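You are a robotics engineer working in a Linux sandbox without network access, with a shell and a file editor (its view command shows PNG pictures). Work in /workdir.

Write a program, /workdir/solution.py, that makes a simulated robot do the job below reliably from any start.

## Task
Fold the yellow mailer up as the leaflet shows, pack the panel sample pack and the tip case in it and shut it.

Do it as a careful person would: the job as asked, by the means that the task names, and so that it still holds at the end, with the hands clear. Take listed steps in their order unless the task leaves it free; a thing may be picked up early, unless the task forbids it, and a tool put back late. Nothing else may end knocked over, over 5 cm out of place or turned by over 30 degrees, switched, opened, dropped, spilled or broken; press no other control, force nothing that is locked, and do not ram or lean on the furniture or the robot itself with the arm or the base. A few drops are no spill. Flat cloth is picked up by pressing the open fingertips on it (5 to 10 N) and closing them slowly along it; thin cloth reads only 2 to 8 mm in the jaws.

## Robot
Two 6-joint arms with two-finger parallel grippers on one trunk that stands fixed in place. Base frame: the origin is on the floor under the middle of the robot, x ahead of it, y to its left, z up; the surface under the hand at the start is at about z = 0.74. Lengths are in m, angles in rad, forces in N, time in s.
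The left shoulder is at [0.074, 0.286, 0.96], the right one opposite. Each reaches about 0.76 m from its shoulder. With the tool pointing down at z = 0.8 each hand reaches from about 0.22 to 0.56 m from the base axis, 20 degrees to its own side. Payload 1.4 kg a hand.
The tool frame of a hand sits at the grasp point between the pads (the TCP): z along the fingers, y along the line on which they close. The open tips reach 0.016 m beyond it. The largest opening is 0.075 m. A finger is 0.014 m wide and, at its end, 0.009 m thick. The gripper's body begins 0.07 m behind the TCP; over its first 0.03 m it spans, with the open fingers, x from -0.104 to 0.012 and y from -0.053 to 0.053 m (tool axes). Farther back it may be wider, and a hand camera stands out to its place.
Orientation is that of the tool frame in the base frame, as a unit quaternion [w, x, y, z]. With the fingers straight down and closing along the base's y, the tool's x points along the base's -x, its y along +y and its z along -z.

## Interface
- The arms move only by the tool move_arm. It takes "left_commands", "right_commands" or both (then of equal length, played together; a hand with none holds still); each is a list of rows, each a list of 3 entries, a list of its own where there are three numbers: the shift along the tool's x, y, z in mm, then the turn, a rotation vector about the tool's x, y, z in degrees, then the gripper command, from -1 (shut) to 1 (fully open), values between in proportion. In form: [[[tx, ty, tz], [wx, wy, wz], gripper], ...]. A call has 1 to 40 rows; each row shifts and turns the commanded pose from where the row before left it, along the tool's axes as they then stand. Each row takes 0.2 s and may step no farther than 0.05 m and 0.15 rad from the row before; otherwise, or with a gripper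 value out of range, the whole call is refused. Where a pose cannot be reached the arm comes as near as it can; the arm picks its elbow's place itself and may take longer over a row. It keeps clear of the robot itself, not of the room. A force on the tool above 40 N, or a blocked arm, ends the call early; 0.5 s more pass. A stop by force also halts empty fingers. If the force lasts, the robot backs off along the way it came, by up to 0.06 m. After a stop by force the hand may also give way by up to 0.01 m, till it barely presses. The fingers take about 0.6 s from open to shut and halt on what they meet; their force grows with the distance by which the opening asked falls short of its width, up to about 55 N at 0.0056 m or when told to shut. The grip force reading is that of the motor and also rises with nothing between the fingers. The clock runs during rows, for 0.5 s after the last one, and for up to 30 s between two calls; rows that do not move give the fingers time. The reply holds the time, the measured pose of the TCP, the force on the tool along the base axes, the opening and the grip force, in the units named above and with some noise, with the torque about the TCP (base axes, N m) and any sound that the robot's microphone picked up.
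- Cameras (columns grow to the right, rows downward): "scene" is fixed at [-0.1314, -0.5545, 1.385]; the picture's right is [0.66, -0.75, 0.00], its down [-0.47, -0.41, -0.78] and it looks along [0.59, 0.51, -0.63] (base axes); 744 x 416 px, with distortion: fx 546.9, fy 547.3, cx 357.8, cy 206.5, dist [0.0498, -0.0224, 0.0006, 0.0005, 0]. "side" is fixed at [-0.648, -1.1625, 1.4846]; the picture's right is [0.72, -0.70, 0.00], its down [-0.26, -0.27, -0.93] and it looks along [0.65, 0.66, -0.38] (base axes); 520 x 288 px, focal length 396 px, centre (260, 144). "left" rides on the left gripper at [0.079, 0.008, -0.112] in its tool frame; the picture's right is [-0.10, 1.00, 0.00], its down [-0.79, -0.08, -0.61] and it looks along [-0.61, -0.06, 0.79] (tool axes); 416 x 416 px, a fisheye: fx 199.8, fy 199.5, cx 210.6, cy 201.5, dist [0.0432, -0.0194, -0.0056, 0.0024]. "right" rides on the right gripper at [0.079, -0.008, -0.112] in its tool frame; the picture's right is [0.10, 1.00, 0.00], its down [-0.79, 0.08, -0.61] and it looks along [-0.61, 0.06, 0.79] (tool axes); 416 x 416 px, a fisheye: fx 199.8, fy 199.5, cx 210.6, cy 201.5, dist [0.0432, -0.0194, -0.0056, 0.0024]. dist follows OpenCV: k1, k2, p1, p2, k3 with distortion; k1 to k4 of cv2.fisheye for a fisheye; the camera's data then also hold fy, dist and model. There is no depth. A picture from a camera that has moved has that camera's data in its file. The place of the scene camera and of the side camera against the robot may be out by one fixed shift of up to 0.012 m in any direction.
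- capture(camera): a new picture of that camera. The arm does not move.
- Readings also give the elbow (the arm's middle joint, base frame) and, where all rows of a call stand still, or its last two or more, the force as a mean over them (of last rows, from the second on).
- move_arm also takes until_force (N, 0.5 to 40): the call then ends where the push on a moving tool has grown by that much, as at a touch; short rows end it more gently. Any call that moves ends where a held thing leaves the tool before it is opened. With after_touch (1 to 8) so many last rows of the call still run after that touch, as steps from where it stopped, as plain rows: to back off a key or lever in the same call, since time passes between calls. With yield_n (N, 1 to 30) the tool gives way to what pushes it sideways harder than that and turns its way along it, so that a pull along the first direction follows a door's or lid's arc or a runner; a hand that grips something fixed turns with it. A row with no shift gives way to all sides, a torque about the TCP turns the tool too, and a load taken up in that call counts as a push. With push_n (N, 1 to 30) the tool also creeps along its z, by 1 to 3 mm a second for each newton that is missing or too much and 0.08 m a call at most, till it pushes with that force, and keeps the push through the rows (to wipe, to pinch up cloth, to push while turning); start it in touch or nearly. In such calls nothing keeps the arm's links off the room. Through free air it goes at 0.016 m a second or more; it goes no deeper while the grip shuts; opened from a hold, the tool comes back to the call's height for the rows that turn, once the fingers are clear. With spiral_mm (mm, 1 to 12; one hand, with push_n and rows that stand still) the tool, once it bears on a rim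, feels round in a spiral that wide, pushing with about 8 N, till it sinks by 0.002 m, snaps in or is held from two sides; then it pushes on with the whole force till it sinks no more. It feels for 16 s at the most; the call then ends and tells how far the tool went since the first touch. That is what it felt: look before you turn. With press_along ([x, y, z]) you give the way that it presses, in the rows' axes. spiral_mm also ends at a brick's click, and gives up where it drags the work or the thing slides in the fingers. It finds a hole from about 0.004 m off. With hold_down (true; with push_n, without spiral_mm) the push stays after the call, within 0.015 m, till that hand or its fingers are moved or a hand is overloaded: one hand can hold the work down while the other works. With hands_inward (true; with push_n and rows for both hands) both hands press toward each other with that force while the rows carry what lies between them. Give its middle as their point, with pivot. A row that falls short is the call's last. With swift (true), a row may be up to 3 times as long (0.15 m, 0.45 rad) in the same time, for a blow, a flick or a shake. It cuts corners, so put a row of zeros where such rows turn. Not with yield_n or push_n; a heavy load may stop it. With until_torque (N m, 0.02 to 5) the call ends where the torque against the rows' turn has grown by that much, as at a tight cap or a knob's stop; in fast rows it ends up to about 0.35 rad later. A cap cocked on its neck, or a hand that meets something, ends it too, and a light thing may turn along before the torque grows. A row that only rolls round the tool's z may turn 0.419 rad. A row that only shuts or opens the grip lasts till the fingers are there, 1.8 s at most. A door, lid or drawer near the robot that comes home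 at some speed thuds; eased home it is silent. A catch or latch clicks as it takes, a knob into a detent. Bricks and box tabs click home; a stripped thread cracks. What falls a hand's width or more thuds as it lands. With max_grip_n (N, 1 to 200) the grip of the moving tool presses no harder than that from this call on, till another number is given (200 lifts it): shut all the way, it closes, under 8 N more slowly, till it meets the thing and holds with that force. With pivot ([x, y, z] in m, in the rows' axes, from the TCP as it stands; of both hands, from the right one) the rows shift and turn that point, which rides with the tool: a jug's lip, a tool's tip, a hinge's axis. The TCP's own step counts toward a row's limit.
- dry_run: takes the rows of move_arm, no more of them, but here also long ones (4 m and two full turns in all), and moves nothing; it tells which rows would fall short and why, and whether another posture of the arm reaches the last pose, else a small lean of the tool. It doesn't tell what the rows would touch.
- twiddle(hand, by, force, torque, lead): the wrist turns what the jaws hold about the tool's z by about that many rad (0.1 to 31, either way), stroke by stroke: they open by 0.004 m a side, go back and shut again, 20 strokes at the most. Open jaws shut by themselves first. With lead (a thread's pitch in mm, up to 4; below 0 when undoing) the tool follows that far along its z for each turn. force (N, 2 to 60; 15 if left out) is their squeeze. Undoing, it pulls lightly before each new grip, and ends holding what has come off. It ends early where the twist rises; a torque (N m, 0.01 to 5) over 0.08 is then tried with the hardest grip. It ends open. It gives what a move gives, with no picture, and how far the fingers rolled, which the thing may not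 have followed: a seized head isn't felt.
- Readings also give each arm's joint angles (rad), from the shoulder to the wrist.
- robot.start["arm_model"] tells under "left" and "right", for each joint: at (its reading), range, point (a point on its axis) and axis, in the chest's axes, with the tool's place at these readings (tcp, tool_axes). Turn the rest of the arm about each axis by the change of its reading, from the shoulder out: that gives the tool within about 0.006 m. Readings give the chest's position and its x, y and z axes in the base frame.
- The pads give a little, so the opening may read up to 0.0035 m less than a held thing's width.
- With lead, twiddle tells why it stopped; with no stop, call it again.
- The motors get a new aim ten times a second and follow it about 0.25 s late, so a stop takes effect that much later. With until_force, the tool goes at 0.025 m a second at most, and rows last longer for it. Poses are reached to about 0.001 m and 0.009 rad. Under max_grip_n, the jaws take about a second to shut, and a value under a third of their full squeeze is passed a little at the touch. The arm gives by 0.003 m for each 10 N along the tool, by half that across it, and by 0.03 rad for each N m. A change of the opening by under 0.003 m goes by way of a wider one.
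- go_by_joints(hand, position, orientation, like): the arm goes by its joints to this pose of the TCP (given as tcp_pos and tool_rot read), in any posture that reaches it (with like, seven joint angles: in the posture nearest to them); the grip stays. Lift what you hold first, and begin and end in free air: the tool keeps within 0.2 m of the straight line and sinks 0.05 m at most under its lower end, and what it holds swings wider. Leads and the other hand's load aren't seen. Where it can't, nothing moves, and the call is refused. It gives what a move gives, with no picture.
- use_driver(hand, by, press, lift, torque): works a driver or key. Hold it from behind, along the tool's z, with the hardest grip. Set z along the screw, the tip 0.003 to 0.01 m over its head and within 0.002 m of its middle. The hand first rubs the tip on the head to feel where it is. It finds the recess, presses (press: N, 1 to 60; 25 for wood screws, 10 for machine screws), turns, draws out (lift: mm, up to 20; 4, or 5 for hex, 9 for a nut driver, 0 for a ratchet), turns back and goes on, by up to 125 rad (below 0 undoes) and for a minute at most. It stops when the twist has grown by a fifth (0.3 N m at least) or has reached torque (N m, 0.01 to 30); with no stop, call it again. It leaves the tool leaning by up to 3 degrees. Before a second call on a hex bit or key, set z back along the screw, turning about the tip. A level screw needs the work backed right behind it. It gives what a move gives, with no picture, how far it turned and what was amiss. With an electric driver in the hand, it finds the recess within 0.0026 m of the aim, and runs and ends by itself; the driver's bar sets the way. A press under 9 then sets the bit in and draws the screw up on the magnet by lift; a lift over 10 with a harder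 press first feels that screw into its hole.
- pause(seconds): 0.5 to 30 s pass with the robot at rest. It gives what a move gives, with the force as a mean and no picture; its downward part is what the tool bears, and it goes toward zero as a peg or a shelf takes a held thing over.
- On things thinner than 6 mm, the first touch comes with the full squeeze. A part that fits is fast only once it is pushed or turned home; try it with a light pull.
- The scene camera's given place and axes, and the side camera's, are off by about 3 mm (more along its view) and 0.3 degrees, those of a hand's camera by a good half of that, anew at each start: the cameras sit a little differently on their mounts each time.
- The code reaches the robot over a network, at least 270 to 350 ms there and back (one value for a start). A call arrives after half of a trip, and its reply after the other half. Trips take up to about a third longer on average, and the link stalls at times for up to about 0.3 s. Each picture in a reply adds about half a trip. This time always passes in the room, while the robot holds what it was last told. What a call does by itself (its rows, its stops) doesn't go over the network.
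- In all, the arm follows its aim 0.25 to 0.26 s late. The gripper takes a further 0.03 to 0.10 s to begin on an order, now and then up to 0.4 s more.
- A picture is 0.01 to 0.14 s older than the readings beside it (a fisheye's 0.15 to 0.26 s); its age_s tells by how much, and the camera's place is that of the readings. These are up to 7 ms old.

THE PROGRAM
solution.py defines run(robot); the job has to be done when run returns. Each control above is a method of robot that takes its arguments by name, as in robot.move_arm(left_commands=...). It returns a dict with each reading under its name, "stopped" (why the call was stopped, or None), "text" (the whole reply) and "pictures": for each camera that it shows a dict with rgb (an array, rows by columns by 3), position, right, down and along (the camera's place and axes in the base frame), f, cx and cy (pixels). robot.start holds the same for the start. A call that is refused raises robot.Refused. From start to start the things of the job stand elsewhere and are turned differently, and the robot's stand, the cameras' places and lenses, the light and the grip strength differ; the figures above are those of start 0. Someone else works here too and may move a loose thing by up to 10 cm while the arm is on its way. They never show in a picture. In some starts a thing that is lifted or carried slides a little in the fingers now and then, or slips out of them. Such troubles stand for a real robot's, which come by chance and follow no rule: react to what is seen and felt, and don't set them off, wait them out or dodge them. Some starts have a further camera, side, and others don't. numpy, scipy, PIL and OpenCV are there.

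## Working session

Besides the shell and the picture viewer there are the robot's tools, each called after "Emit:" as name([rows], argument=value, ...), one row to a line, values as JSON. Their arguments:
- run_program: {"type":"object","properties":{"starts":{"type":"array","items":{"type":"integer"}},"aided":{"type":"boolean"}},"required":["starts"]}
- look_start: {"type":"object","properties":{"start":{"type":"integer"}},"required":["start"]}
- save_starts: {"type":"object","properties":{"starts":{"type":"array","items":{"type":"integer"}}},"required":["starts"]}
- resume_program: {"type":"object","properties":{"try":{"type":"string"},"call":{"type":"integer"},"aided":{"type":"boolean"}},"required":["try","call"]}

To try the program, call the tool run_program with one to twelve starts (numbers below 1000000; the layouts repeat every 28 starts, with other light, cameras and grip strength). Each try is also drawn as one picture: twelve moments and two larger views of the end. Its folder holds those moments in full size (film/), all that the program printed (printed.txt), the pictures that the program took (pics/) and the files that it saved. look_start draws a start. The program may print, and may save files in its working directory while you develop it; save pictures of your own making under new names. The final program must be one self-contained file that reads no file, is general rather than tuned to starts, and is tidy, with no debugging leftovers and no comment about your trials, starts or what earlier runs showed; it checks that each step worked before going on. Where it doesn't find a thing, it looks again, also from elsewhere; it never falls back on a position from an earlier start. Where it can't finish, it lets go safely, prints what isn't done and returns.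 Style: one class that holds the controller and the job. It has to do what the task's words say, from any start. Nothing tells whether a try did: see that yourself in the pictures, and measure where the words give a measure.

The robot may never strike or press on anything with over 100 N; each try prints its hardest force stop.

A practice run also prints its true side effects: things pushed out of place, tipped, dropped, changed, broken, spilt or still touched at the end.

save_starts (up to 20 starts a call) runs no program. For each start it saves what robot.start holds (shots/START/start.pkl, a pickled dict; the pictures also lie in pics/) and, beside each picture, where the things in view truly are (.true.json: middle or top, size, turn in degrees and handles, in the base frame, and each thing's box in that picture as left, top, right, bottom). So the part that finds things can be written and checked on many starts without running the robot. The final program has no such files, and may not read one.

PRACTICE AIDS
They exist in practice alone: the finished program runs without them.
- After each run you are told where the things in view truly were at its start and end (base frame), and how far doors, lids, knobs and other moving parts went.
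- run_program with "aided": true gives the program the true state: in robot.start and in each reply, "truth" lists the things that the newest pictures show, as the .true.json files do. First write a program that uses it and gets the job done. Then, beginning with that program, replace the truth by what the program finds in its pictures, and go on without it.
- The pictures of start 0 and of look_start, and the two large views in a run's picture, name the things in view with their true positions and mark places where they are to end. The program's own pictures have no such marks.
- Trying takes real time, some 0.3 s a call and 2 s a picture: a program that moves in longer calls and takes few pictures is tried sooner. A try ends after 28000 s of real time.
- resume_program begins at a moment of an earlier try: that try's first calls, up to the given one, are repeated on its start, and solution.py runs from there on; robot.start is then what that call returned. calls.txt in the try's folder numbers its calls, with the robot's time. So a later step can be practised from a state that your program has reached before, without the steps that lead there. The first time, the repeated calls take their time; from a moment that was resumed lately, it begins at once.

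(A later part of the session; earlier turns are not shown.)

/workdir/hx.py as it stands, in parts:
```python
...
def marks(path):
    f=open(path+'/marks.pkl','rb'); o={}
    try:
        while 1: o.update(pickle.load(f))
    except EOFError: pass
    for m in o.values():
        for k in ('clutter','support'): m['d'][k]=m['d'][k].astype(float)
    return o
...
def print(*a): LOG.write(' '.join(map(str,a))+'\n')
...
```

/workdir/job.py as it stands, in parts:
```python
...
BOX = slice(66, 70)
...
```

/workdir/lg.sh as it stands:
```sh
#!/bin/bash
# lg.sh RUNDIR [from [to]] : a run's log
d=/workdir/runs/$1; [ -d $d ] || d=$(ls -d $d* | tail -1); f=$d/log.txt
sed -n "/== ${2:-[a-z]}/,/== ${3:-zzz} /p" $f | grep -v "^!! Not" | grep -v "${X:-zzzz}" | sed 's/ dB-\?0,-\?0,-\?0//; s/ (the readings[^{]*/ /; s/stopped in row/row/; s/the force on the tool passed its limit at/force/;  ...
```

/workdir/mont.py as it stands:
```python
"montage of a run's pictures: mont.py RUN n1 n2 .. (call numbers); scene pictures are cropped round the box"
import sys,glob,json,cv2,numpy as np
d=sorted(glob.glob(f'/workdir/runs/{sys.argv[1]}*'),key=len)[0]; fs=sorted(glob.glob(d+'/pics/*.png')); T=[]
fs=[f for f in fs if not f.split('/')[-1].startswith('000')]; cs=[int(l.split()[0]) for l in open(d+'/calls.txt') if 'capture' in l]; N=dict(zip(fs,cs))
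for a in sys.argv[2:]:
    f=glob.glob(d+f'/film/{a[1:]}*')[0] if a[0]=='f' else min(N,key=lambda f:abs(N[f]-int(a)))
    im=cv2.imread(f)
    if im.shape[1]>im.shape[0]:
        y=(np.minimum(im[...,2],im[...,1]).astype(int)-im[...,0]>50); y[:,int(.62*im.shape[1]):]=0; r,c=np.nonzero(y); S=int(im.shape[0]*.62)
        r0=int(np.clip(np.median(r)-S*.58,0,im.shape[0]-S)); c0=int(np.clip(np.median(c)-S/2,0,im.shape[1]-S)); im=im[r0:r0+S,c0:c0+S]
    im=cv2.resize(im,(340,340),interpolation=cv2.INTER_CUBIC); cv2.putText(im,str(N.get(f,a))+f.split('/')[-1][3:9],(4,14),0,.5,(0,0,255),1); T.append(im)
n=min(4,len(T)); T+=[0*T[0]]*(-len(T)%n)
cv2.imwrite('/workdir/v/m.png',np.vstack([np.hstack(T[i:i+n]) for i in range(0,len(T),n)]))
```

```bash
cd /workdir && cat src/f_hold.py
```

```text
    # ------------------------------------------------------------------ holding and moving the box

    def note(self, *what):
        pass

    def look(self, side, touched=()):
        return self.match(self.snap(side), touched)

    def watch(self, side, angles=(), shift=3, yaw=2.5):
        """Look again after a touch that has left creases at about these angles: name -> (angle, spread)."""
        for name in self.loose_creases():
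            self.loosen(FOLD + INDEX[name], 1.5 if self.angle(name) > 15 else .4)
        for name, (angle, spread) in dict(angles).items():
            self.expect(name, angle, spread)
        self.box_may_have_moved(shift, yaw)
        if self.look(side, list(angles)) > .16:
            raise Mishap("the mailer does not look as it should")

    def vantage(self, side, height, swings=(0,), lean=(0, 0), aside=0, over=None):
        """A pose in reach that is nearly over the box, or over a point of the table, and the room that it has."""
        middle = (apply(self.box(), (0, 40 if self.angle("back") < 30 else 0, 0)) if over is None else over) + UP * height
        bearing = np.degrees(np.arctan2(*(self.arms[side]["points"][0] - middle)[1::-1]))
        shifts = lattice(np.arange(-100, 201, 20), np.arange(-100, 101, 20), 0).reshape(-1, 3)
        poses = np.vstack([planar(*middle, bearing) @ planar(*shifts.T, 0) @ tool((0, aside, 0), swing, lean) for swing in swings])
        rooms = np.minimum(self.ease(side, poses), self.hand_room(side, poses, 75) - 15)
        best = np.argmax(4 * np.minimum(rooms, 25) - np.tile(np.linalg.norm(shifts, axis=1), len(swings)))
        return poses[best], rooms[best]

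    def view_of(self, spot, height):
        """The hand that can best look at a point of the table, and its pose."""
        views = [(side, *self.vantage(side, height, (0, 45, -45), over=spot)) for side in HAND]
        return max(views, key=lambda view: 4 * min(view[2], 10) - np.linalg.norm(view[1][:2, 3] - spot[:2]))[:2]

    def overlook(self, first=1):
        """With both hands free, see from high up how the box stands, and search the table for it if need be."""
        for side in HAND:
            self.let_go(side)
        for side, pose in [(first, None), (-first, None), *self.viewpoints()]:
            view, room = self.vantage(side, 215, (0, 45, -45)) if pose is None else (pose, 1)
            if room < 0:
                continue
            self.park(-side)
            self.travel(side, view, 75)
            shot, known = self.snap(side), (self.state.copy(), self.cov.copy())
            if pose is not None:
                self.state = self.search(shot, 340, 180)[0]
            self.box_may_have_moved(5, 3)
            for name in self.loose_creases():
                self.loosen(FOLD + INDEX[name], 4 if self.angle(name) > 15 else 1)
            if self.match(shot, self.loose_creases()) < .08 and shot["card"][self.outline(shot, self.state)].sum() > 1500:
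                return
            self.state, self.cov = known
        raise Mishap("the mailer is not in sight")

    def approach(self, side, pose, opening, *creases):
        """Go to a pose near the box, and make sure from there that the box, and these creases, still stand as they did."""
        before = self.box()
        self.travel(side, self.relaxed(side, pose), opening)
        self.watch(side, {name: (self.angle(name), 5) for name in creases}, 1.5, 1)
        if self.apart(before, self.box()) > 30:
            raise Mishap("the mailer has moved")

    def posed(self, angles):
        """The panels' frames with some creases at other angles."""
        state = self.state.copy()
        for name, angle in angles.items():
            state[FOLD + INDEX[name]] = angle
        return self.panel_frames(state)

    def pin(self, side, place, lean, force):
        """Press the card onto the table with shut fingertips, and keep pressing."""
        self.let_go(side)
        pose = lambda height: self.at((side * place[0], place[1], height), 90 - 90 * side, (side * lean[0], lean[1]))
        self.approach(side, pose(70), 0)
        near = pose(CARD + 5 + np.hypot(*lean) / 7)
        self.move(side, near, step=15)
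        self.settle(side, near)
        self.holding[side] = "pin", side
        self.press_down(side, force)
        self.note("pinned", side)

    def clasp(self, side, grip, thinnest=.9, thickest=7):
        """Shut the jaws, and check that they hold card."""
        self.stay(side, 4, 0, max_grip_n=200)
        self.holding[side] = grip
        self.note(grip[0], side)
        if not thinnest < self.width(side) < thickest:
            raise Mishap(f"the {HAND[side]} hand missed the {grip[0]}")

    def grip_poses(self, kind, end, outward=1):
        """Poses in the box frame by which a hand comes to hold one end of the box, with its camera outward (1) or inward (-1)."""
        if kind == "wall":
            y, z, lean = (-15, 40, 47) if self.angle("tuck") > 30 else (-8, 35, 33)
            return [tool((85 * end, y, height), -90, (0, -lean)) for height in (85, z)]
        if kind == "upright front":
            start, last = (tool((38 * end, -54 - 24 / np.tan(np.radians(angle)), 24), 90 - 90 * end, (27 * end, angle - 90))
                           for angle in (np.clip(self.angle("front"), 70, 90), 84))
            return [start @ frame(place=(0, 0, -75)), start, last]
        upright = tool(((56 - 6 * outward) * end, -54, 20), 90 - 90 * end * outward, (8 * end * (outward > 0), 0))
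        return [frame(place=(0, -27, z)) @ upright for z in (68, -12)] + [leaning(LOW * (kind == "low front")) @ upright]

    def grip_room(self, side, grip, boxes):
        """How well a grip can be taken with the box at each of the poses."""
        return np.min([self.ease(side, boxes @ pose) for pose in self.grip_poses(*grip)], 0)

    def take(self, side, kind, end=None, outward=1):
        """Have the hand hold the box, by one of its grips."""
        grip = kind, side if end is None else end, outward
        if self.holding.get(side) != grip:
            if kind not in ("ear", "lid") and self.grip_room(side, grip, self.box()) < -12:
                raise Mishap(f"the {kind} is out of the {HAND[side]} hand's reach")
            self.let_go(side)
            if kind != "lid" or -side not in self.holding:
                self.park(-side)
            {"front": self.grip_front, "low front": self.grip_front, "upright front": self.grip_astride, "wall": self.grip_astride,
             "ear": self.grip_back_ear, "lid": self.grip_lid}[kind](side, grip)

    def let_go(self, side, angles=()):
        """Open the jaws and draw the hand clear of what it holds."""
        if self.holding.get(side, (None,))[0] in ITEMS and self.holds(side):
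            self.rise(side, 110)
            self.travel(side, raised(self.holding[side][1], 50))
            return self.set_down(side, raised(self.holding[side][1], 1), 60, 16)
        kind = self.holding.pop(side, (None,))[0]
        if kind in ITEMS:
            self.items.pop(kind, None)
            self.last_seen[kind] = np.r_[self.true_pose(side)[:2, 3], self.state[BOX][2]]
            self.stay(side, 3, 75, max_grip_n=200)
        elif kind == "front":
            self.rebase(side)
            pose, out = self.true_pose(side), -self.box()[:3, 1]
            self.move(side, (pose, 12), (frame(place=out * 6) @ pose, 40), (frame(place=out * 22) @ pose, 72), step=6, slack=30)
            angles = {"front": (48, 11), **dict(angles)}
        elif kind not in (None, "pin"):
            self.stay(side, 3, 34)
        if kind:
            self.rebase(side)
            clear = self.true_pose(side) @ frame(place=(0, 0, -50 if kind in ("lid", "wall") else -62))
            self.move(side, clear, self.relaxed(side, raised(clear, {"lid": 60, "wall": 30}.get(kind, 20))), step=15, slack=30)
            self.watch(side, angles)

    def grip_front(self, side, grip):
        """Take the half raised front wall from above; it comes into line with the jaws as they close and rise with its edge."""
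        def astride(angle, slack):
            cos, sin = polar(angle)
            depth = min(58.4 * (polar(start)[1] + max(sin - polar(max(start, 58))[1], 0)) - 6, 40)
            span = (depth * cos + CARD) / sin
            shift = leaning(lean * (angle - start) / (90 - start)) @ frame(place=(0, span / 2 - 58.4 * cos, 58.4 * sin - depth - 20))
            return self.box() @ shift @ self.grip_poses("front", *grip[1:])[-1], min(span + slack, 75)

        start, lean = min(self.angle("front"), 85), LOW * (grip[0] == "low front")
        self.approach(side, raised(astride(start, 24)[0], 80), astride(start, 24)[1], "front")
        start = min(self.angle("front"), 85)
        self.move(side, astride(start, 24))
        self.settle(side, astride(start, 24)[0], 2)
        self.move(side, astride(start, 10), astride(start, 2))
        self.move(side, *[astride(angle, -1) for angle in np.linspace(start, 90, 13)], astride(90, 0), astride(90, 0), max_grip_n=12)
        self.note("astride", side)
        self.stay(side, 2, 9)
        self.move(side, self.box() @ self.grip_poses(*grip)[-1], step=4)
        self.clasp(side, grip)
        self.watch(side, {"front": (90 - lean, 4)}, 6)

    def grip_astride(self, side, grip):
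        """Take a finished side wall, or the creased front wall, from above."""
        self.approach(side, self.box() @ self.grip_poses(*grip)[0], 36)
        goals = [self.box() @ pose for pose in self.grip_poses(*grip)]
        self.move(side, *goals)
        self.settle(side, goals[-1], 1.2)
        if grip[0] == "wall":
            return self.clasp(side, grip, 4, 14)
        self.clasp(side, grip)
        self.watch(side, {"front": (84, 3)})

    def grip_back_ear(self, side, grip):
        """Take a back ear, bring the back wall upright by it and press the box down."""
        def astride(angle):
            ear = self.posed({"back": angle, "back ear" + END[side]: 90})[INDEX["back ear" + END[side]]]
            return self.at(apply(ear, (side * 117, 84, CARD / 2)), -90, (0, 47 - angle))

        self.approach(side, raised(astride(self.angle("back")) @ frame(place=(0, 0, -50)), 30), 32)
        start = self.angle("back")
        self.move(side, astride(start) @ frame(place=(0, 0, -50)), astride(start))
        self.settle(side, astride(start), 1.5)
        self.clasp(side, grip)
        self.move(side, *[raised(astride(angle), 2) for angle in np.linspace(start, 85, 3)], step=6)
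        self.press_down(side, 6)
        self.watch(side, {"back": (87, 3), "back ear" + END[side]: (90, 2)})
        self.trim_back(side)

    def trim_back(self, side):
        """Have the back wall a little short of upright, where a side flap can pass the lid and go in."""
        for _ in range(3):
            self.note("trim", side)
            if 85 < self.angle("back") < 89.3:
                return
            hinge = self.box() @ frame(place=(0, 54, 0))
            self.rebase(side)
            turned = hinge @ frame(turn((np.radians(86.5 - self.angle("back")), 0, 0))) @ inverse(hinge)
            self.move(side, raised(turned @ self.true_pose(side), 3))
            self.press_down(side, 6)
            self.watch(side, {"back": (87, 2.5)})

    def at_lid(self, side, out, up, inward, lean):
        """Pose of a hand that comes from the side, with its jaws across the lid's plane."""
        lid = self.panel_frames(self.state)[INDEX["lid"]] @ frame(turn((-np.pi / 2, 0, 0)), (0, 113.1, CARD / 2))
        return self.box() @ lid @ tool((side * out, -inward, up), 90 - 90 * side, (side * lean, 0))

    def grip_lid(self, side, grip):
        """Take the upright lid from the side, over its flat wing."""
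        self.approach(side, self.at_lid(side, 120, 125, 0, 62), 36)
        self.move(side, self.at_lid(side, 112, 110, 0, 62), self.at_lid(side, 100, 68, 0, 66), self.at_lid(side, 64, 50, 0, 66))
        self.settle(side, self.at_lid(side, 64, 50, 0, 66), 1.5)
        self.clasp(side, grip)

    def carry(self, side, way):
        """Slide the box, which the hand holds, through places (x, y, z, yaw). If it catches, it forces the jaws open."""
        self.park(-side)
        self.rebase(side)
        hold, places, width = inverse(self.box()) @ self.true_pose(side), np.vstack([self.state[BOX], *way]), self.width(side)
        places[:, 3] = np.unwrap(places[:, 3], period=360)
        places[1:-1] = (places[:-2] + 2 * places[1:-1] + places[2:]) / 4
        goals = [raised(planar(*place), 4) @ hold for place in places] + [planar(*places[-1]) @ hold]
        for first in range(0, len(goals), 3):
            self.move(side, *goals[first:first + 3], step=12)
            if self.width(side) > width + 3:
                self.tried["blocked"] += 1
                self.move(side, *goals[first:first + 2][::-1], planar(*places[max(first - 1, 0)]) @ hold, step=12)
                self.placed(side, hold)
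                raise Mishap("the mailer has caught on something")
        self.placed(side, hold)

    def placed(self, side, hold, angles=()):
        """Take the box's place from the hand that holds it, and check it in a picture."""
        self.set_box(self.true_pose(side) @ inverse(hold))
        self.watch(side, angles, 4)
        self.note("placed", side)
        if self.width(side) < .9:
            raise Mishap("the mailer has slipped out")

    def grips(self):
        """The ways in which the box can be moved as it is now: hand and grip."""
        held = [grip[0] for grip in self.holding.values()]
        if self.locked:
            return [(side, ("wall", side, 1)) for side in self.locked if self.lid_slope() > 70]
        if self.angle("front") > 65 and "front" not in held:
            return [(side, ("upright front", side, 1)) for side in HAND]
        kind = "front" if "front" in held or self.beam_room(self.state[BOX][None])[0] > -2 else "low front"
        return [(side, (kind, end, outward)) for side in HAND for end in HAND for outward in (1, -1)]

    def bring(self, step, side, favourite=None, load=None):
        """Slide the box to where there is room for a step, if need be by one grip after another and with items put aside."""
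        def judge(places):
            away = np.abs(wrap(places[:, 3] + 90))
            costs = 3000 + 10 * away
            if (away < 66).any():
                costs[away < 66] = self.fitness(step, side, places[away < 66], load)[1]
            return costs

        def uncovered(hand, grip, places):
            ease = self.ease(hand, planar(*places.T) @ self.grip_poses("front", *grip[1:])[-1])
            return 40 * np.maximum(12 - self.beam_room(places), 0) + 40 * np.maximum(6 - ease, 0)

        carried = 0
        for _ in range(9):
            if self.tried["search"] < 3:
                self.tried["search"] += not self.find_items()
            cost = judge(self.state[BOX][None])[0]
            plans = [(cost + 25 - 50 * carried, 0, (), [])]
            usable = [(hand, grip) for hand, grip in self.grips() if self.holding.get(hand) == grip or self.grip_room(hand, grip, self.box()) > 0]
            for hand, grip in usable * int(cost > 30):
                price, way = self.route(hand, grip, partial(uncovered, hand, grip) if grip[0] == "low front" else judge)
                plans += [(price + 25 * (self.holding.get(hand) != grip) + 25 * (hand != favourite), hand, grip, way)] * bool(way)
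            price, hand, grip, way = min(plans)
            if cost > 330 and self.grips() and (not usable or usable[0][1][0] == "low front" and price > 400):
                self.shove()
                continue
            free = way if step == "pack" else self.clear_way(step, side, way)
            if free is None:
                continue
            if not way:
                break
            self.take(hand, *grip)
            self.carry(hand, free)
            if grip[0] != "low front":
                carried += len(free) == len(way)
            elif len(free) == len(way):
                self.holding[hand] = "front", *grip[1:]
                self.turn_front(hand, 90)
        self.note("room %s %.0f %s" % (step, self.fitness(step, side, self.state[BOX][None], load)[0][0], self.state[BOX].round()))

    def clear_way(self, step, side, way):
        """Put aside an item that lies in the box's way or in a step's, or else give that part of the way which is free."""
        card = self.footprint(1)
        for count in [len(way)] + [len(way) // share for share in (2, 4) if len(way) >= 2 * share]:
            needed = [apply(planar(*place), card) for place in way[2:count]]
            last = self.step_points(step, side, 1) if count == len(way) else card
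            needed = np.vstack(needed + [apply(planar(*[self.state[BOX], *way][count]), last)])
            busy = self.distances(np.vstack([needed, apply(self.box(), card)]))
            blocking = [name for name in self.items if self.item_room(needed, *set(ITEMS) - {name}).min() < 5]
            awkward = [name for name in self.items if step == "book" and not self.moves[name] and name not in blocking
                       and self.best_grip(name, True, "mailer")[0] < 3 < self.best_grip(name, False)[0]]
            if any(self.stage(name, busy) for name in blocking + awkward if self.moves[name] < 5):
                return None
            if not blocking:
                return way[:count]
        return way

    def depths(self):
        """How deep each point of the card lies under something that stands on the table."""
        return -self.mapped(self.clutter, apply(self.box(), self.footprint(1)))

    def pull_out(self):
        """Draw the blank from under something that stands on it. If it is wedged so that the thing comes along, put both back."""
        def bare_strip():
            side, pose = self.view_of(spot, 215)
            self.park(-side)
            self.let_go(side)
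            self.travel(side, pose, 75)
            shot = self.snap(side)
            return self.lookup(self.bare_table(shot), self.project(shot, apply(inverse(self.camera(shot)), strip))).mean()

        def slide(places):
            hand, grip = max(self.grips(), key=lambda grip: self.grip_room(*grip, planar(*places.T)).min())
            self.take(hand, *grip)
            self.carry(hand, places[1:])

        if self.angle("front") < 31:
            return self.raise_front()
        flat, cells = apply(self.box(), self.footprint(1)), self.cells()
        spot = flat[self.depths() > 10].mean(0)
        out = (self.state[BOX][:3] - spot) * (1, 1, 0)
        places = self.state[BOX] + np.outer((0, 15, 30, 45), (*out / np.linalg.norm(out), 0))
        strip = cells[(np.abs(self.clutter - 12) < 9) & (np.linalg.norm(cells - spot, axis=-1) < 260) & (self.distances(flat) > 20)
                      & ((cells - spot) @ out > -.5 * np.linalg.norm(out) * np.linalg.norm(cells - spot, axis=-1))
                      & ((cells - spot) @ out < .5 * np.linalg.norm(out) * np.linalg.norm(cells - spot, axis=-1))]
        before = bare_strip()
        slide(places)
        after = bare_strip()
        self.note("strip %d %.2f %.2f" % (len(strip), before, after))
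        if after < .5 * before:
            slide(places[::-1])
            raise Impasse("the blank is wedged under something that must stay in its place")
        self.freed = True

    def turn_front(self, side, *angles):
        """Turn the front wall, which the hand holds, through some angles."""
        self.rebase(side)
        flat = leaning(self.angle("front")) @ inverse(self.box()) @ self.true_pose(side)
        stops = np.r_[self.angle("front"), angles]
        self.move(side, *[self.box() @ leaning(-angle) @ flat for angle in np.linspace(stops[:-1], stops[1:], 7).T.ravel()], step=4)
        self.watch(side, {"front": (angles[-1], 4)}, 5)

    def shove(self):
        """Push the box toward a place where its front wall can be raised, or where it can be taken hold of."""
        def merit(boxes):
            places = np.c_[boxes[:, :3, 3], heading(boxes)]
            if self.angle("front") < 31:
                reach = self.levers(boxes, [30])[1].max(0)
            else:
                grips = [(hand, (grip[0].replace("low ", ""), *grip[1:])) for hand, grip in self.grips()]
                reach = np.minimum(np.max([self.grip_room(*grip, boxes) for grip in grips], 0), self.beam_room(places) + 10)
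            return 4 * np.minimum(reach, 20) + 3 * np.minimum(self.least(self.room(self.cells()), places, self.footprint()), 5)

        for side in HAND:
            self.let_go(side)
        if self.locked:
            rim, middle, gyration, height = (self.edge_owner == 0) & ~self.edge_cut & (self.edge_normal[:, 1] < -.5), 10, 60, 15
        else:
            lying = self.folded(self.panel_frames(self.state), self.edge_owner, self.edge_point)[:, 2] < 5
            rim, middle, gyration, height = lying & self.edge_cut & (self.panel_at(self.edge_point + 25 * self.edge_normal) < 0), 55, 120, 0
        side = self.nudge(self.box(), self.edge_point[rim][::2], self.edge_normal[rim][::2], (0, middle, CARD / 2), gyration, merit, height)
        self.box_may_have_moved(25, 8)
        self.overlook(side)

    def nudge(self, pose, points, normals, middle, gyration, merit, height=0):
        """Push a thing along the table, at that point of its rim which brings it nearest to a pose of high merit."""
        goals = pose @ planar(*lattice(np.arange(-120, 121, 20), np.arange(-120, 121, 20), 0, np.arange(-45, 46, 15)).reshape(-1, 4).T)
        pushes, arms = -50 * normals, points - middle
        spins = np.cross(arms, pushes)[:, 2] / (gyration ** 2 + (arms ** 2).sum(1))
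        ends = pose @ planar(*(points + pushes).T, np.degrees(spins)) @ planar(*(-points).T, 0)
        marks = [(gyration, 0, 0), (-gyration, 0, 0)]
        far = np.linalg.norm(apply(ends, marks)[:, None] - apply(goals, marks), axis=-1).mean(-1)
        values, plans = (merit(goals) - far).max(1) + merit(ends) / 10, []
        points, ways = apply(pose, points * (1, 1, 0)), -normals @ pose[:3, :3].T
        for side in HAND:
            strokes, costs = [], []
            for point, way, value in zip(points, ways, values):
                bearing = np.degrees(np.arctan2(*(self.arms[side]["points"][0] - point)[1::-1]))
                shifts = np.array([frame(place=way * along + UP * up) for along, up in ((-20 - height, 60), (-20 - height, 7), (46, 7))])
                for lean in [size * way[:2] for size in (7, 18, 36)[:2 + (height > 0)]] + [size * polar(bearing) for size in (25, 42) if height]:
                    strokes += [shifts @ tool(point, facing, lean) for facing in bearing + np.arange(-100, 101, 25)]
                    costs += [np.linalg.norm(lean) / 10 - value] * 9
            strokes = np.array(strokes)
            rooms = self.ease(side, strokes).min(1)
            costs = np.array(costs) - np.minimum(rooms, 15) / 3
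            fit = (index for index in np.argsort(costs) if rooms[index] > 2 and self.hand_room(side, strokes[index, 1], 0) > 3)
            plans += [(costs[index], side, strokes[index]) for index in islice(fit, 1)]
        if not plans:
            raise Mishap("no place to push at is in reach")
        _, side, (above, start, end) = min(plans)
        self.park(-side)
        self.travel(side, above, 0)
        self.move(side, start)
        self.settle(side, start)
        self.push(side, 7, 3)
        shift = frame(place=end[:3, 3] - start[:3, 3])
        self.play(side, [(blend(self.command[side], shift @ self.command[side], k / 14), 0) for k in range(1, 15)],
                  push_n=3, press_along=self.downward(side))
        self.note("nudged", side)
        self.rise(side, 60)
        return side
```

```bash
cd /workdir && cat src/g_pack.py
```

```text
    # ------------------------------------------------------------------ the items

    def item_grips(self, name, plain):
        """Poses of a hand that takes an item, in the item's frame, and how awkward they are. Plain ones fit into the box."""
        reach = self.sizes[name][0] / 2 - 14
        ways = (lattice((0, 180), 0, (-6, 2, 10, 18), 0) if plain else
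                lattice((0, 180), reach * np.array([0, -.4, .4, 1]), np.arange(-15, 46, 7.5), (-14, -7, 0, 7, 14))).reshape(-1, 4)
        return (np.array([planar(0, 0, 0, flip) @ tool((offset, 0, 7), 0, (lean, across)) for flip, offset, lean, across in ways]),
                np.abs(ways[:, 1:]) @ (.15, .08, .5))

    def berths(self, side, name, grip, box):
        """The two poses at a box in which a hand can let an item go, and the room that each has."""
        tip, tilt = BERTHS[name]
        poses = np.array([frame(turn((np.radians(tilt), 0, 0)), tip) @ planar(0, 0, -7, flip) @ grip for flip in (0, 180)])
        return poses, np.array([np.minimum(*(self.ease(side, box @ pose @ frame(place=(0, 0, -back))) for back in (0, 105))) for pose in poses])

    def best_grip(self, name, plain, *skip, hands=HAND):
        """The best way to take an item where it lies: room, hand and grip. A plain grip must also reach the box, unless that is skipped."""
        grips, awkward = self.item_grips(name, plain)
        poses, choices = self.items[name] @ grips, []
        for side in hands:
            room = np.minimum.reduce([self.ease(side, poses), self.ease(side, raised(poses @ frame(place=(0, 0, -50)), 20)) + 6,
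                                      2 * self.hand_room(side, poses, self.sizes[name][1] + 20, name, *skip) + 2])
            if plain and "mailer" not in skip:
                room = np.minimum(room, self.berths(side, name, grips, self.box())[1].max(0) + 5)
            best = np.argmax(np.minimum(room, 22) - awkward - 20 * (room < 2))
            choices.append((min(room[best], 22) - awkward[best] - 20 * (room[best] < 2), side, room[best], grips[best]))
        _, side, room, grip = max(choices)
        return room, side, grip

    def spot_merit(self, name, poses, busy):
        """How well an item would lie at each pose: out of the way, on the table and easy to take."""
        outline = apply(poses, lattice(np.linspace(-.5, .5, 6), (-.5, .5), 0).reshape(-1, 3) * self.sizes[name])
        merit = np.minimum.reduce([self.mapped(busy, outline) - 15, self.mapped(self.support, outline) - 5,
                                   self.room(outline) - 8, self.item_room(outline, name) - 22]).min(-1)
        likely = merit > -60
        reach = [self.ease(side, poses[likely] @ grip) for side in HAND for grip in self.item_grips(name, True)[0]]
        merit[likely] = np.minimum(merit[likely], 2 * np.max(reach, 0) - 16)
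        return merit

    def distances(self, points):
        """A map of the distance to the nearest of some points."""
        free = np.ones(MAP_SIZE[::-1], bool)
        cells = np.clip(np.rint((points.reshape(-1, 3)[:, :2] - MAP_CORNER) / MAP_STEP), 0, np.array(MAP_SIZE) - 1).astype(int)
        free[cells[:, 1], cells[:, 0]] = False
        taken = ndimage.binary_closing(~free, iterations=4) | ~free
        return (ndimage.distance_transform_edt(~taken) - ndimage.distance_transform_edt(taken)) * MAP_STEP

    def find_items(self):
        """Look for items whose place is not known: where they were last, all over the table and round the box. Tells whether all are found."""
        views = lambda spots, height: (self.view_of(spot, height) for spot in spots)
        missing = lambda: set(ITEMS) - set(self.items) - self.packed
        places = chain(views([self.last_seen[name] for name in missing() & set(self.last_seen)], 170), self.viewpoints(),
                       views(apply(self.box(), [(0, 0, 0), (130, 200, 0), (-130, 200, 0), (250, 0, 0), (-250, 0, 0)]), 200))
        shots = []
        while missing():
            side, pose = next(places, (0, None))
            if not side:
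                self.note_items(shots)
                return not missing()
            self.park(-side)
            self.let_go(side)
            if min(self.ease(side, pose), self.hand_room(side, pose, 75)) > -8:
                self.travel(side, pose, 75)
                shots.append(self.snap(side))
                self.note_items(shots[-1:], .62)
        return True

    def sight_item(self, side, name):
        """Correct an item's place from a new picture. Gives how far it was off."""
        before = self.items.pop(name)
        self.last_seen[name] = before[:3, 3]
        found = self.find_item(self.snap(side), name, before)
        if not found:
            raise Mishap(f"the {name} is not where it was")
        _, pose, self.sizes[name] = found
        self.items[name] = pose @ planar(0, 0, 0, 180 * (abs(wrap(heading(pose) - heading(before))) > 90))
        return self.apart(before, self.items[name])

    def pick(self, name, side, grip):
        self.park(-side)
        self.let_go(side)
        self.travel(side, self.relaxed(side, raised(self.items[name] @ grip @ frame(place=(0, 0, -50)), 20)), min(self.sizes[name][1] + 26, 75))
        if self.sight_item(side, name) > 30:
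            raise Mishap(f"the {name} has moved")
        goal = self.items[name] @ grip
        self.move(side, raised(goal, 25))
        self.settle(side, raised(goal, 25), 2)
        self.move(side, goal)
        if self.true_pose(side)[2, 3] > goal[2, 3] + 7.5:
            del self.items[name]
            raise Mishap(f"the hand does not get down to the {name}")
        self.settle(side, goal, 1.5)
        self.stay(side, 7, 0, max_grip_n=30)
        self.holding[side] = name, goal
        self.note("picked", side)
        self.check_hold(side)
        self.move(side, raised(goal, 45))
        self.check_hold(side)

    def check_hold(self, side):
        if not self.holds(side):
            raise Mishap(f"the {self.holding[side][0]} is not in the {HAND[side]} hand")

    def holds(self, side):
        return -7 < self.width(side) - self.sizes[self.holding[side][0]][1] < 5

    def set_down(self, side, goal, back, spread):
        """Lower the item in hand to a pose, open the jaws by `spread` and draw them back."""
        name = self.holding[side][0]
        self.move(side, goal @ frame(place=(0, 0, -20)), step=12)
        self.settle(side, goal @ frame(place=(0, 0, -20)), 1.5)
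        self.move(side, goal, step=6)
        self.note("down", side)
        if self.true_pose(side)[2, 3] > goal[2, 3] + 14:
            raise Mishap(f"the {name} does not go down")
        del self.holding[side]
        self.stay(side, 4, self.sizes[name][1] + spread, max_grip_n=200)
        self.rebase(side)
        self.move(side, self.true_pose(side) @ frame(place=(0, 0, -back)), step=15)

    def stage(self, name, busy):
        """Put an item where it is out of the way and easy to take. Tells whether it was moved."""
        least = max(3 - 4 * self.tried[name], -9)
        if self.best_grip(name, False)[0] < least:
            self.moves[name] += 1
            self.rake(name)
            return True
        places = lattice(np.arange(200, 620, 15), np.arange(-480, 320, 15), self.state[BOX][2], np.arange(0, 360, 20)).reshape(-1, 4)
        spots, plans = planar(*places[(self.mapped(busy, places) > 20) & (self.mapped(self.support, places) > 15)].T), []
        merits = self.spot_merit(name, spots, busy)
        spots, merits = spots[merits > 0], merits[merits > 0]
        merits = (np.minimum(merits, 20) + np.minimum(self.mapped(busy, spots[:, :3, 3]), 130) / 6
                  - np.linalg.norm(spots[:, :3, 3] - self.items[name][:3, 3], axis=1) / 50)
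        for side in HAND:
            room, _, grip = self.best_grip(name, False, hands=[side])
            order = np.argsort(-merits)[:3000 * (room >= least)]
            clear = np.minimum(self.ease(side, spots[order] @ grip), self.ease(side, raised(spots[order] @ grip @ frame(place=(0, 0, -50)), 20)))
            for index in order[clear > 6][:200]:
                down, opening = spots[index] @ grip, self.sizes[name][1] + 16
                over = np.array([down, raised(down, 50), down @ frame(place=(0, 0, -60)), raised(down, 110)])
                if self.hand_room(side, down, opening, name) > 4 and self.hand_room(side, over, opening, *ITEMS).min() > 22:
                    plans.append((merits[index] + min(room, 10), side, grip, spots[index]))
                    break
        if plans:
            self.note("stage %s %.0f %s" % (name, max(plans)[0], max(plans)[3][:2, 3]))
            _, side, grip, spot = max(plans)
            self.moves[name] += 1
            self.pick(name, side, grip)
            self.travel(side, raised(spot @ grip, 50))
            self.check_hold(side)
            self.items[name] = spot
            self.set_down(side, raised(spot @ grip, 1), 60, 16)
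            self.sight_item(side, name)
        return bool(plans)

    def rake(self, name):
        """Push an item that cannot be taken to where it can."""
        size, grips = np.array(self.sizes[name]), self.item_grips(name, True)[0]
        rim = np.vstack([lattice(np.linspace(-.8, .8, 5), (-1, 1), 0).reshape(-1, 3), [(-1, 0, 0), (1, 0, 0)]])
        merit = lambda poses: 4 * np.minimum(np.max([self.ease(side, poses[:, None] @ grips) for side in HAND], (0, 2)), 12)
        try:
            side = self.nudge(self.items[name], rim * size / 2, np.trunc(rim), (0, 0, 0), np.hypot(*size[:2]) / 3.5, merit, size[2])
        except Mishap:
            self.tried[name] += 1
            self.last_seen[name] = self.items.pop(name)[:3, 3]
            raise
        self.sight_item(side, name)

    def inside(self, pose, name):
        """Whether an item at that pose lies on the box's floor, within its walls."""
        corners = apply(inverse(self.box()) @ pose, lattice((-.5, .5), (-.5, .5), 0).reshape(-1, 3) * self.sizes[name])
        return bool((np.abs(corners[:, :2]) < (86, 59)).all())

    def pack(self, name):
        if not self.find_items() and name not in self.items:
            raise Mishap(f"the {name} is not in sight")
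        if self.inside(self.items[name], name):
            return self.packed.add(name)
        room, side, grip = self.best_grip(name, True, "mailer")
        if room >= 3:
            self.bring("pack", side, load=(name, grip))
        for side in HAND:
            self.park(side)
        room, side, grip = self.best_grip(name, True)
        if room < 3 and self.stage(name, self.distances(apply(self.box(), self.footprint(1))) - 70):
            return
        berths, rooms = self.berths(side, name, grip, self.box())
        berth = berths[rooms.argmax()]
        self.pick(name, side, grip)
        self.rise(side, 100)
        self.approach(side, self.box() @ berth @ frame(place=(0, 0, -92)), 0)
        self.check_hold(side)
        self.items[name] = self.box() @ planar(*BERTHS[name][0][:2], CARD, 0)
        self.set_down(side, self.box() @ berth, 105, 8)
        self.stay(side, 3, 75)
        self.watch(side)
        self.sight_item(side, name)
        self.note("packed %s" % (inverse(self.box()) @ self.items[name])[:2, 3].round())
        if self.inside(self.items[name], name):
            self.packed.add(name)
```

```bash
cd /workdir && W=220 ./lg.sh 092_start18 fbw rlw | head -70
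```

```text
== fbw call 117 t 275 w 432
stage sample pack 39 [ 245. -480.] #117 
picked w45.1 g27 #125 -266,126,5 ln7,-13 F-1,-3,15 
down w45.1 g27 #131 322,-114,9 ln-14,9 F-2,0,7 
stage tip case 17 [440.  75.] #134 
picked w24.6 g26 #140 -147,233,7 ln45,-7 F-1,1,2 
  STOP#142 row 24 (right hand): the held thing left the tool {stage/travel [-214, 136, 61] bend0.85 own31 room38 arm145}
!! row 24 (right hand): the held thing left the tool.
== fbw2 call 148 t 362 w 513
astride w5.8 g9 #158 -64,-52,18 ln0,0 F-3,2,-2 dB-3,2,-1 F=87
front w2.6 g28 #162 -64,-52,19 ln0,0 F0,-1,0 dB-5,2,-1 
placed w2.6 g28 #166 -56,-55,22 ln0,0 F0,2,2 dB4,0,-0 tilt3 B=2
room book 10 [ 321. -105.  740.  -89.] #166 dB4,0,-0 tilt3 
astride w3.2 g2 #175 49,-52,17 ln8,0 F2,-4,2 
front w2.2 g56 #179 49,-53,18 ln8,0 F-2,2,0 
pinned w0.0 g38 #190 -58,97,3 ln-41,19 F-8,-2,18 dB2,-0,0 tilt2 
swing106 w2.2 g56 #191 52,70,123 ln8,15 F-1,-8,0 dB2,59,0 tilt95 B=95 F=10
left w2.2 g56 #194 52,67,123 ln8,15 F-1,-2,6 dB2,58,0 tilt93 B=93 F=13
swing128 w2.2 g56 #196 52,114,110 ln8,13 F2,-6,5 dB3,83,0 tilt120 B=120 o-=-2 F=-17
swing134 w2.2 g56 #197 50,133,95 ln8,12 F3,-6,4 dB2,93,0 tilt133 B=133 F=-31
swing140 w2.2 g56 #198 50,140,89 ln8,12 F3,-6,4 dB2,96,0 tilt138 B=136 F=-35
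swing144 w2.2 g56 #199 50,146,85 ln8,12 F2,-5,8 dB2,99,0 tilt142 F=-40 lid=4
swing148 w2.2 g56 #201 50,153,80 ln8,11 F1,-4,11 dB2,104,0 tilt149 B=139 o+=-2 F=-48 be+=-2 lid=10
swing92 w2.2 g56 #204 49,48,123 ln9,-32 F-2,2,-1 dB-1,72,0 tilt72 B=71 F=-15 be+=0 lid=1
swing55 w2.2 g55 #206 48,-9,78 ln9,-24 F1,-1,2 dB-2,43,0 tilt36 o+=1 F=29
swing30 w2.2 g56 #207 49,-44,72 ln9,-11 F0,-2,2 dB-1,6,0 tilt31 F=48
swing6 w2.2 g56 #208 49,-57,30 ln8,0 F2,-3,1 dB-1,-3,0 tilt7 F=83
placed w2.2 g56 #209 54,-57,30 ln8,0 F2,-3,1 dB2,-5,2 tilt7 
placed w2.2 g55 #211 54,-57,30 ln8,1 F0,-1,2 dB3,-6,2 tilt7 o-=0
room front 21 [ 345. -108.  740.  -82.] #211 dB3,-6,2 tilt7 
   see#213 watch [(1169, 0.002), (1162, 0.002)]  [-9. -6.  3.]
 end #216 B=63 F=61
== ffw call 216 t 525 w 715
room front 30 [ 347. -109.  740.  -79.] #216 
pinned w0.0 g38 #228 -61,22,3 ln-30,-9 F-10,-7,25 
over w0.2 g43 #234 53,-21,25 ln31,2 F2,-2,10 fe-=-42 F=150 fe+=-42
   see#237 watch  fe--8/-22 
 end #239 fe-=-22 F=75 fe+=-22
== flbe call 239 t 585 w 767
upright front w2.2 g56 #245 37,-56,24 ln27,-7 F0,-1,0 F=84
placed w2.2 g56 #249 38,-57,24 ln28,-6 F-1,0,1 
room ears 23 [ 330. -200.  740.  -96.] #249 
back ear- w0.0 g38 #254 -107,23,24 ln-44,-27 F1,5,-3 dB2,-6,0 tilt2 B=87 F=87 be-=59
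back ear- w0.0 g38 #264 -54,34,23 ln-45,-25 F-3,-4,4 B=79 F=85 be-=153
 end #269 be-=89
== flfe call 269 t 655 w 849
front ear- w0.0 g38 #274 -55,-29,25 ln-43,16 F-5,-3,2 dB2,9,-1 fe-=160
 end #279 B=77 fe-=94
== frbe call 279 t 681 w 879
placed w2.2 g56 #285 38,-57,25 ln27,-5 F1,-2,1 
room ears 21 [347.  -1. 740. -71.] #285 
upright front w2.5 g56 #294 -37,-55,23 ln-27,-7 F-3,-1,1 
back ear+ w0.1 g40 #300 109,25,25 ln44,-27 F3,4,-2 dB1,-4,-2 B=92 be+=61
   see#305 watch  be+42/31 
back ear+ w0.1 g40 #310 56,33,25 ln44,-25 F1,-4,2 B=80 be+=150
 end #315 be+=87
== frfe call 315 t 766 w 973
front ear+ w0.1 g40 #320 55,-29,23 ln43,17 F1,-4,0 dB-5,7,3 B=78 fe+=159
 end #325 fe+=93
== rrw call 325 t 791 w 1003
  STOP#331 row 1 (left hand): force 41 N {nudge/settle [-16, 53, 18] bend1.79 own86 room95 arm329}
!! row 1 (left hand): force 41 N 
   see#334 watch wrong0.12 [(-253, 0.852), (37, 0.552), (666, 0.12)]  [-13.  28.  -2.]
== rrw2 call 337 t 821 w 1051
nudged w0.1 g39 #345 -99,-29,13 ln24,-13 F-6,3,5 dB20,-25,-5 tilt14 B=74 fe-=100
!! the tip case is not where it was.
   see#349 watch wrong0.04 [(623, 0.296), (846, 0.043), (330, 1.147)]  [  0. -17.   3.]
== rrw3 call 352 t 865 w 1102
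   see#357 watch wrong0.07 [(778, 0.06), (779, 0.067), (758, 0.067)]  [-5. 20. -0.]
upright front w2.3 g56 #362 -38,-57,25 ln-27,-7 F2,0,0 dB-22,-0,2 tilt4 fe-=94
```

```bash
cd /workdir && W=220 ./lg.sh 092_start18 rrw3 rlw | head -60; ls runs/092_start18 runs/092_start18/film; python3 mont.py 092_start18 f02 f03 f04 f05 f06 f07
```

```text
== rrw3 call 352 t 865 w 1102
   see#357 watch wrong0.07 [(778, 0.06), (779, 0.067), (758, 0.067)]  [-5. 20. -0.]
upright front w2.3 g56 #362 -38,-57,25 ln-27,-7 F2,0,0 dB-22,-0,2 tilt4 fe-=94
placed w2.3 g55 #366 -24,-56,28 ln-27,-5 F0,0,3 dB-6,-2,-0 tilt5 F=81
room roll 13 [368. -65. 740. -91.] #366 dB-6,-2,-0 tilt5 
ear w1.4 g56 #375 -84,32,38 ln0,-27 F2,1,1 
trim w1.4 g56 #381 -85,26,33 ln-2,-38 F-1,-4,7 B=84
raised w0.0 g41 #390 141,-7,86 ln44,-39 F2,2,0 o+=56 t+=8 i+=7
upright w60.0 g0 #391 93,-7,85 ln36,-37 F1,2,-2 dB-2,-2,-3 o+=89 be+=89 t+=5 i+=4 be-=92
over w42.2 g0 #394 89,-2,50 ln23,-36 F2,-1,1 dB-3,-3,-3 be+=98 t+=78 fe+=95 i+=14
pinched w8.6 g53 #399 85,-1,18 ln-1,-34 F-3,4,2 dB0,-2,-3 F=84 be+=90 t+=70 fe+=90 i+=110
  #400 heard: click, click
seated w0.0 g41 #409 83,-7,63 ln-1,-34 F1,-7,19 B=86 t+=90 i+=91 be-=89
== rlw call 411 t 988 w 1225
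runs/092_start18:
calls.txt
film
film.png
log.txt
marks.pkl
pics
printed.txt
shots.pkl
solution.py

runs/092_start18/film:
00_0s.png
01_216s.png
02_597s.png
03_1039s.png
04_1328s.png
05_1411s.png
06_1476s.png
07_1545s.png
08_1587s.png
09_1603s.png
10_1635s.png
11_1666s.png
```

View /workdir/v/m.png

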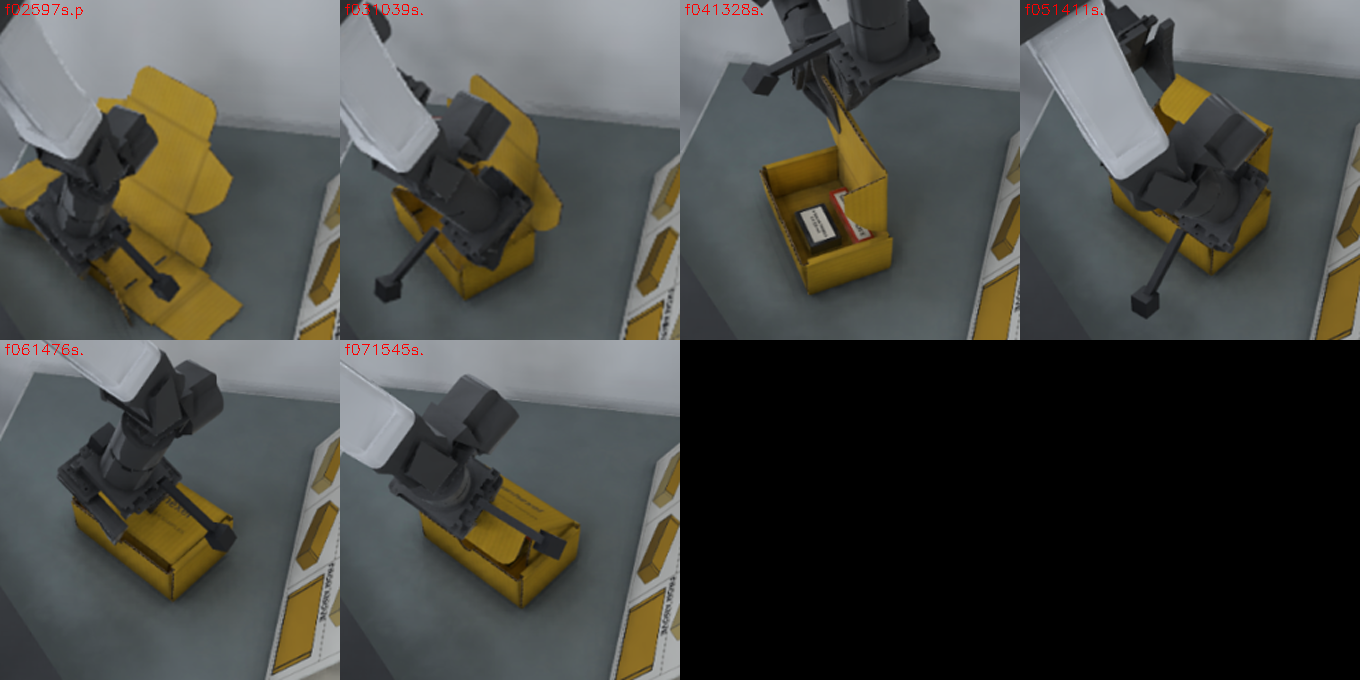

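```bash
cd /workdir && cat > q.py <<'E'
from hx import *
import sys
m=marks('runs/'+sys.argv[1])
for k,v in m.items():
    t=v['things']; o=k+' '
    for n in t:
        if 'tip' in n or 'sample' in n:
            e=[x for x in v['d']['items'] if x[-4:]==n[-4:]]
            o+=f"{n[-4:]} {np.round(np.array(t[n]['centre'])*1000)} y{t[n]['yaw']} t{t[n]['tilt']} est {v['d']['items'][e[0]][:2,3].round() if e else None} | "
    print(o, v['d']['state'][BOX].round())
E
python3 q.py 092_start18 | cut -c1-200
```

```text
fm pack [445. 128. 749.] y-23.0 t0 est None | case [557.  -6. 748.] y-94.0 t0 est None |  [400. -50. 740.   0.]
rfw pack [445. 128. 749.] y-23.0 t0 est [442. 127.] | case [557.  -6. 748.] y-94.0 t0 est [552.  -8.] |  [ 310. -192.  740.  -93.]
rfw2 pack [445. 128. 749.] y-23.0 t0 est [442. 127.] | case [557.  -6. 748.] y-94.0 t0 est [552.  -8.] |  [ 324. -155.  740.  -96.]
rfw3 pack [445. 128. 749.] y-23.0 t0 est [442. 127.] | case [557.  -6. 748.] y-94.0 t0 est [552.  -8.] |  [ 316. -151.  740.  -95.]
rfw4 pack [445. 128. 749.] y-23.0 t0 est [442. 127.] | case [557.  -6. 748.] y-94.0 t0 est [552.  -8.] |  [ 314. -151.  740.  -95.]
rfw5 pack [445. 128. 749.] y-23.0 t0 est [442. 127.] | case [557.  -6. 748.] y-94.0 t0 est [552.  -8.] |  [ 332. -151.  740.  -85.]
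fb pack [445. 128. 749.] y-23.0 t0 est [442. 127.] | case [558.  -5. 748.] y-93.0 t0 est [552.  -8.] |  [ 335. -151.  740.  -86.]
fbw pack [445. 128. 749.] y-23.0 t0 est [442. 127.] | case [558.  -5. 748.] y-93.0 t0 est [552.  -8.] |  [ 335. -151.  740.  -86.]
fbw2 pack [ 250. -478.  749.] y179.0 t0 est [ 246. -480.] | case [444.  74. 748.] y162.0 t0 est None |  [ 335. -152.  740.  -86.]
ffw pack [ 250. -478.  749.] y179.0 t0 est [ 246. -480.] | case [465.  76. 748.] y159.0 t0 est [441.  75.] |  [ 347. -109.  740.  -79.]
flbe pack [ 250. -478.  749.] y179.0 t0 est [ 246. -480.] | case [465.  76. 748.] y159.0 t0 est [441.  75.] |  [ 346. -111.  740.  -80.]
flfe pack [ 250. -478.  749.] y179.0 t0 est [ 246. -480.] | case [465.  76. 748.] y159.0 t0 est [441.  75.] |  [ 327. -201.  740.  -97.]
frbe pack [ 250. -478.  749.] y179.0 t0 est [ 246. -480.] | case [465.  76. 748.] y159.0 t0 est [441.  75.] |  [ 330. -204.  740.  -98.]
frfe pack [ 250. -478.  749.] y179.0 t0 est [ 246. -480.] | case [465.  76. 748.] y159.0 t0 est [441.  75.] |  [351.  -2. 740. -70.]
rrw pack [ 250. -478.  749.] y179.0 t0 est [ 246. -480.] | case [465.  76. 748.] y159.0 t0 est [441.  75.] |  [354.   2. 740. -69.]
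rrw2 pack [ 250. -478.  749.] y179.0 t0 est [ 246. -480.] | case [488.  82. 748.] y147.0 t0 est [441.  75.] |  [455.   3. 740. -77.]
rrw3 pack [ 250. -478.  749.] y179.0 t0 est [ 246. -480.] | case [488.  76. 748.] y145.0 t0 est None |  [427. -41. 740. -79.]
rlw pack [ 250. -478.  749.] y179.0 t0 est [ 246. -480.] | case [488.  76. 748.] y145.0 t0 est [486.  78.] |  [373. -65. 740. -91.]
ptc pack [ 250. -478.  749.] y179.0 t0 est [ 246. -480.] | case [488.  76. 748.] y145.0 t0 est [486.  78.] |  [ 377. -143.  740.  -90.]
ptc2 pack [ 250. -478.  749.] y179.0 t0 est [ 246. -480.] | case [395. 117. 748.] y-137.0 t0 est [390. 117.] |  [ 377. -144.  740.  -90.]
psp pack [ 250. -478.  749.] y179.0 t0 est [ 246. -480.] | case [ 394. -202.  751.] y51.0 t0 est [ 392. -202.] |  [ 371. -183.  740. -129.]
frw pack [ 361. -174.  752.] y-128.0 t0 est [ 357. -173.] | case [ 398. -205.  751.] y52.0 t0 est [ 392. -202.] |  [ 367. -179.  740. -128.]
ftf pack [ 369. -169.  752.] y-126.0 t0 est [ 357. -173.] | case [ 407. -199.  752.] y54.0 t0 est [ 392. -202.] |  [ 376. -174.  740. -127.]
flw pack [ 354. -197.  752.] y-99.0 t0 est [ 357. -173.] | case [ 401. -206.  751.] y81.0 t0 est [ 392. -202.] |  [ 362. -196.  740. -100.]
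sl pack [ 387. -210.  754.] y-76.0 t3 est [ 357. -173.] | case [ 422. -204.  752.] y102.0 t3 est [ 392. -202.] |  [ 382. -207.  740.  -79.]
sl2 pack [ 387. -209.  752.] y-76.0 t0 est [ 357. -173.] | case [ 422. -203.  751.] y102.0 t0 est [ 392. -202.] |  [ 380. -209.  740.  -79.]
sl3 pack [ 395. -207.  752.] y-75.0 t0 est [ 357. -173.] | case [ 431. -200.  751.] y103.0 t0 est [ 392. -202.] |  [ 388. -207.  740.  -78.]
sl4 pack [ 402. -205.  752.] y-75.0 t0 est [ 357. -173.] | case [ 438. -198.  751.] y104.0 t0 est [ 392. -202.] |  [ 396. -204.  740.  -77.]
sl5 pack [ 409. -204.  752.] y-75.0 t0 est [ 357. -173.] | case [ 445. -196.  751.] y104.0 t0 est [ 392. -202.] |  [ 404. -203.  740.  -77.]
end pack [ 417. -201.  752.] y-73.0 t0 est [ 357. -173.] | case [ 452. -192.  751.] y106.0 t0 est [ 392. -202.] |  [ 413. -200.  740.  -76.]
```

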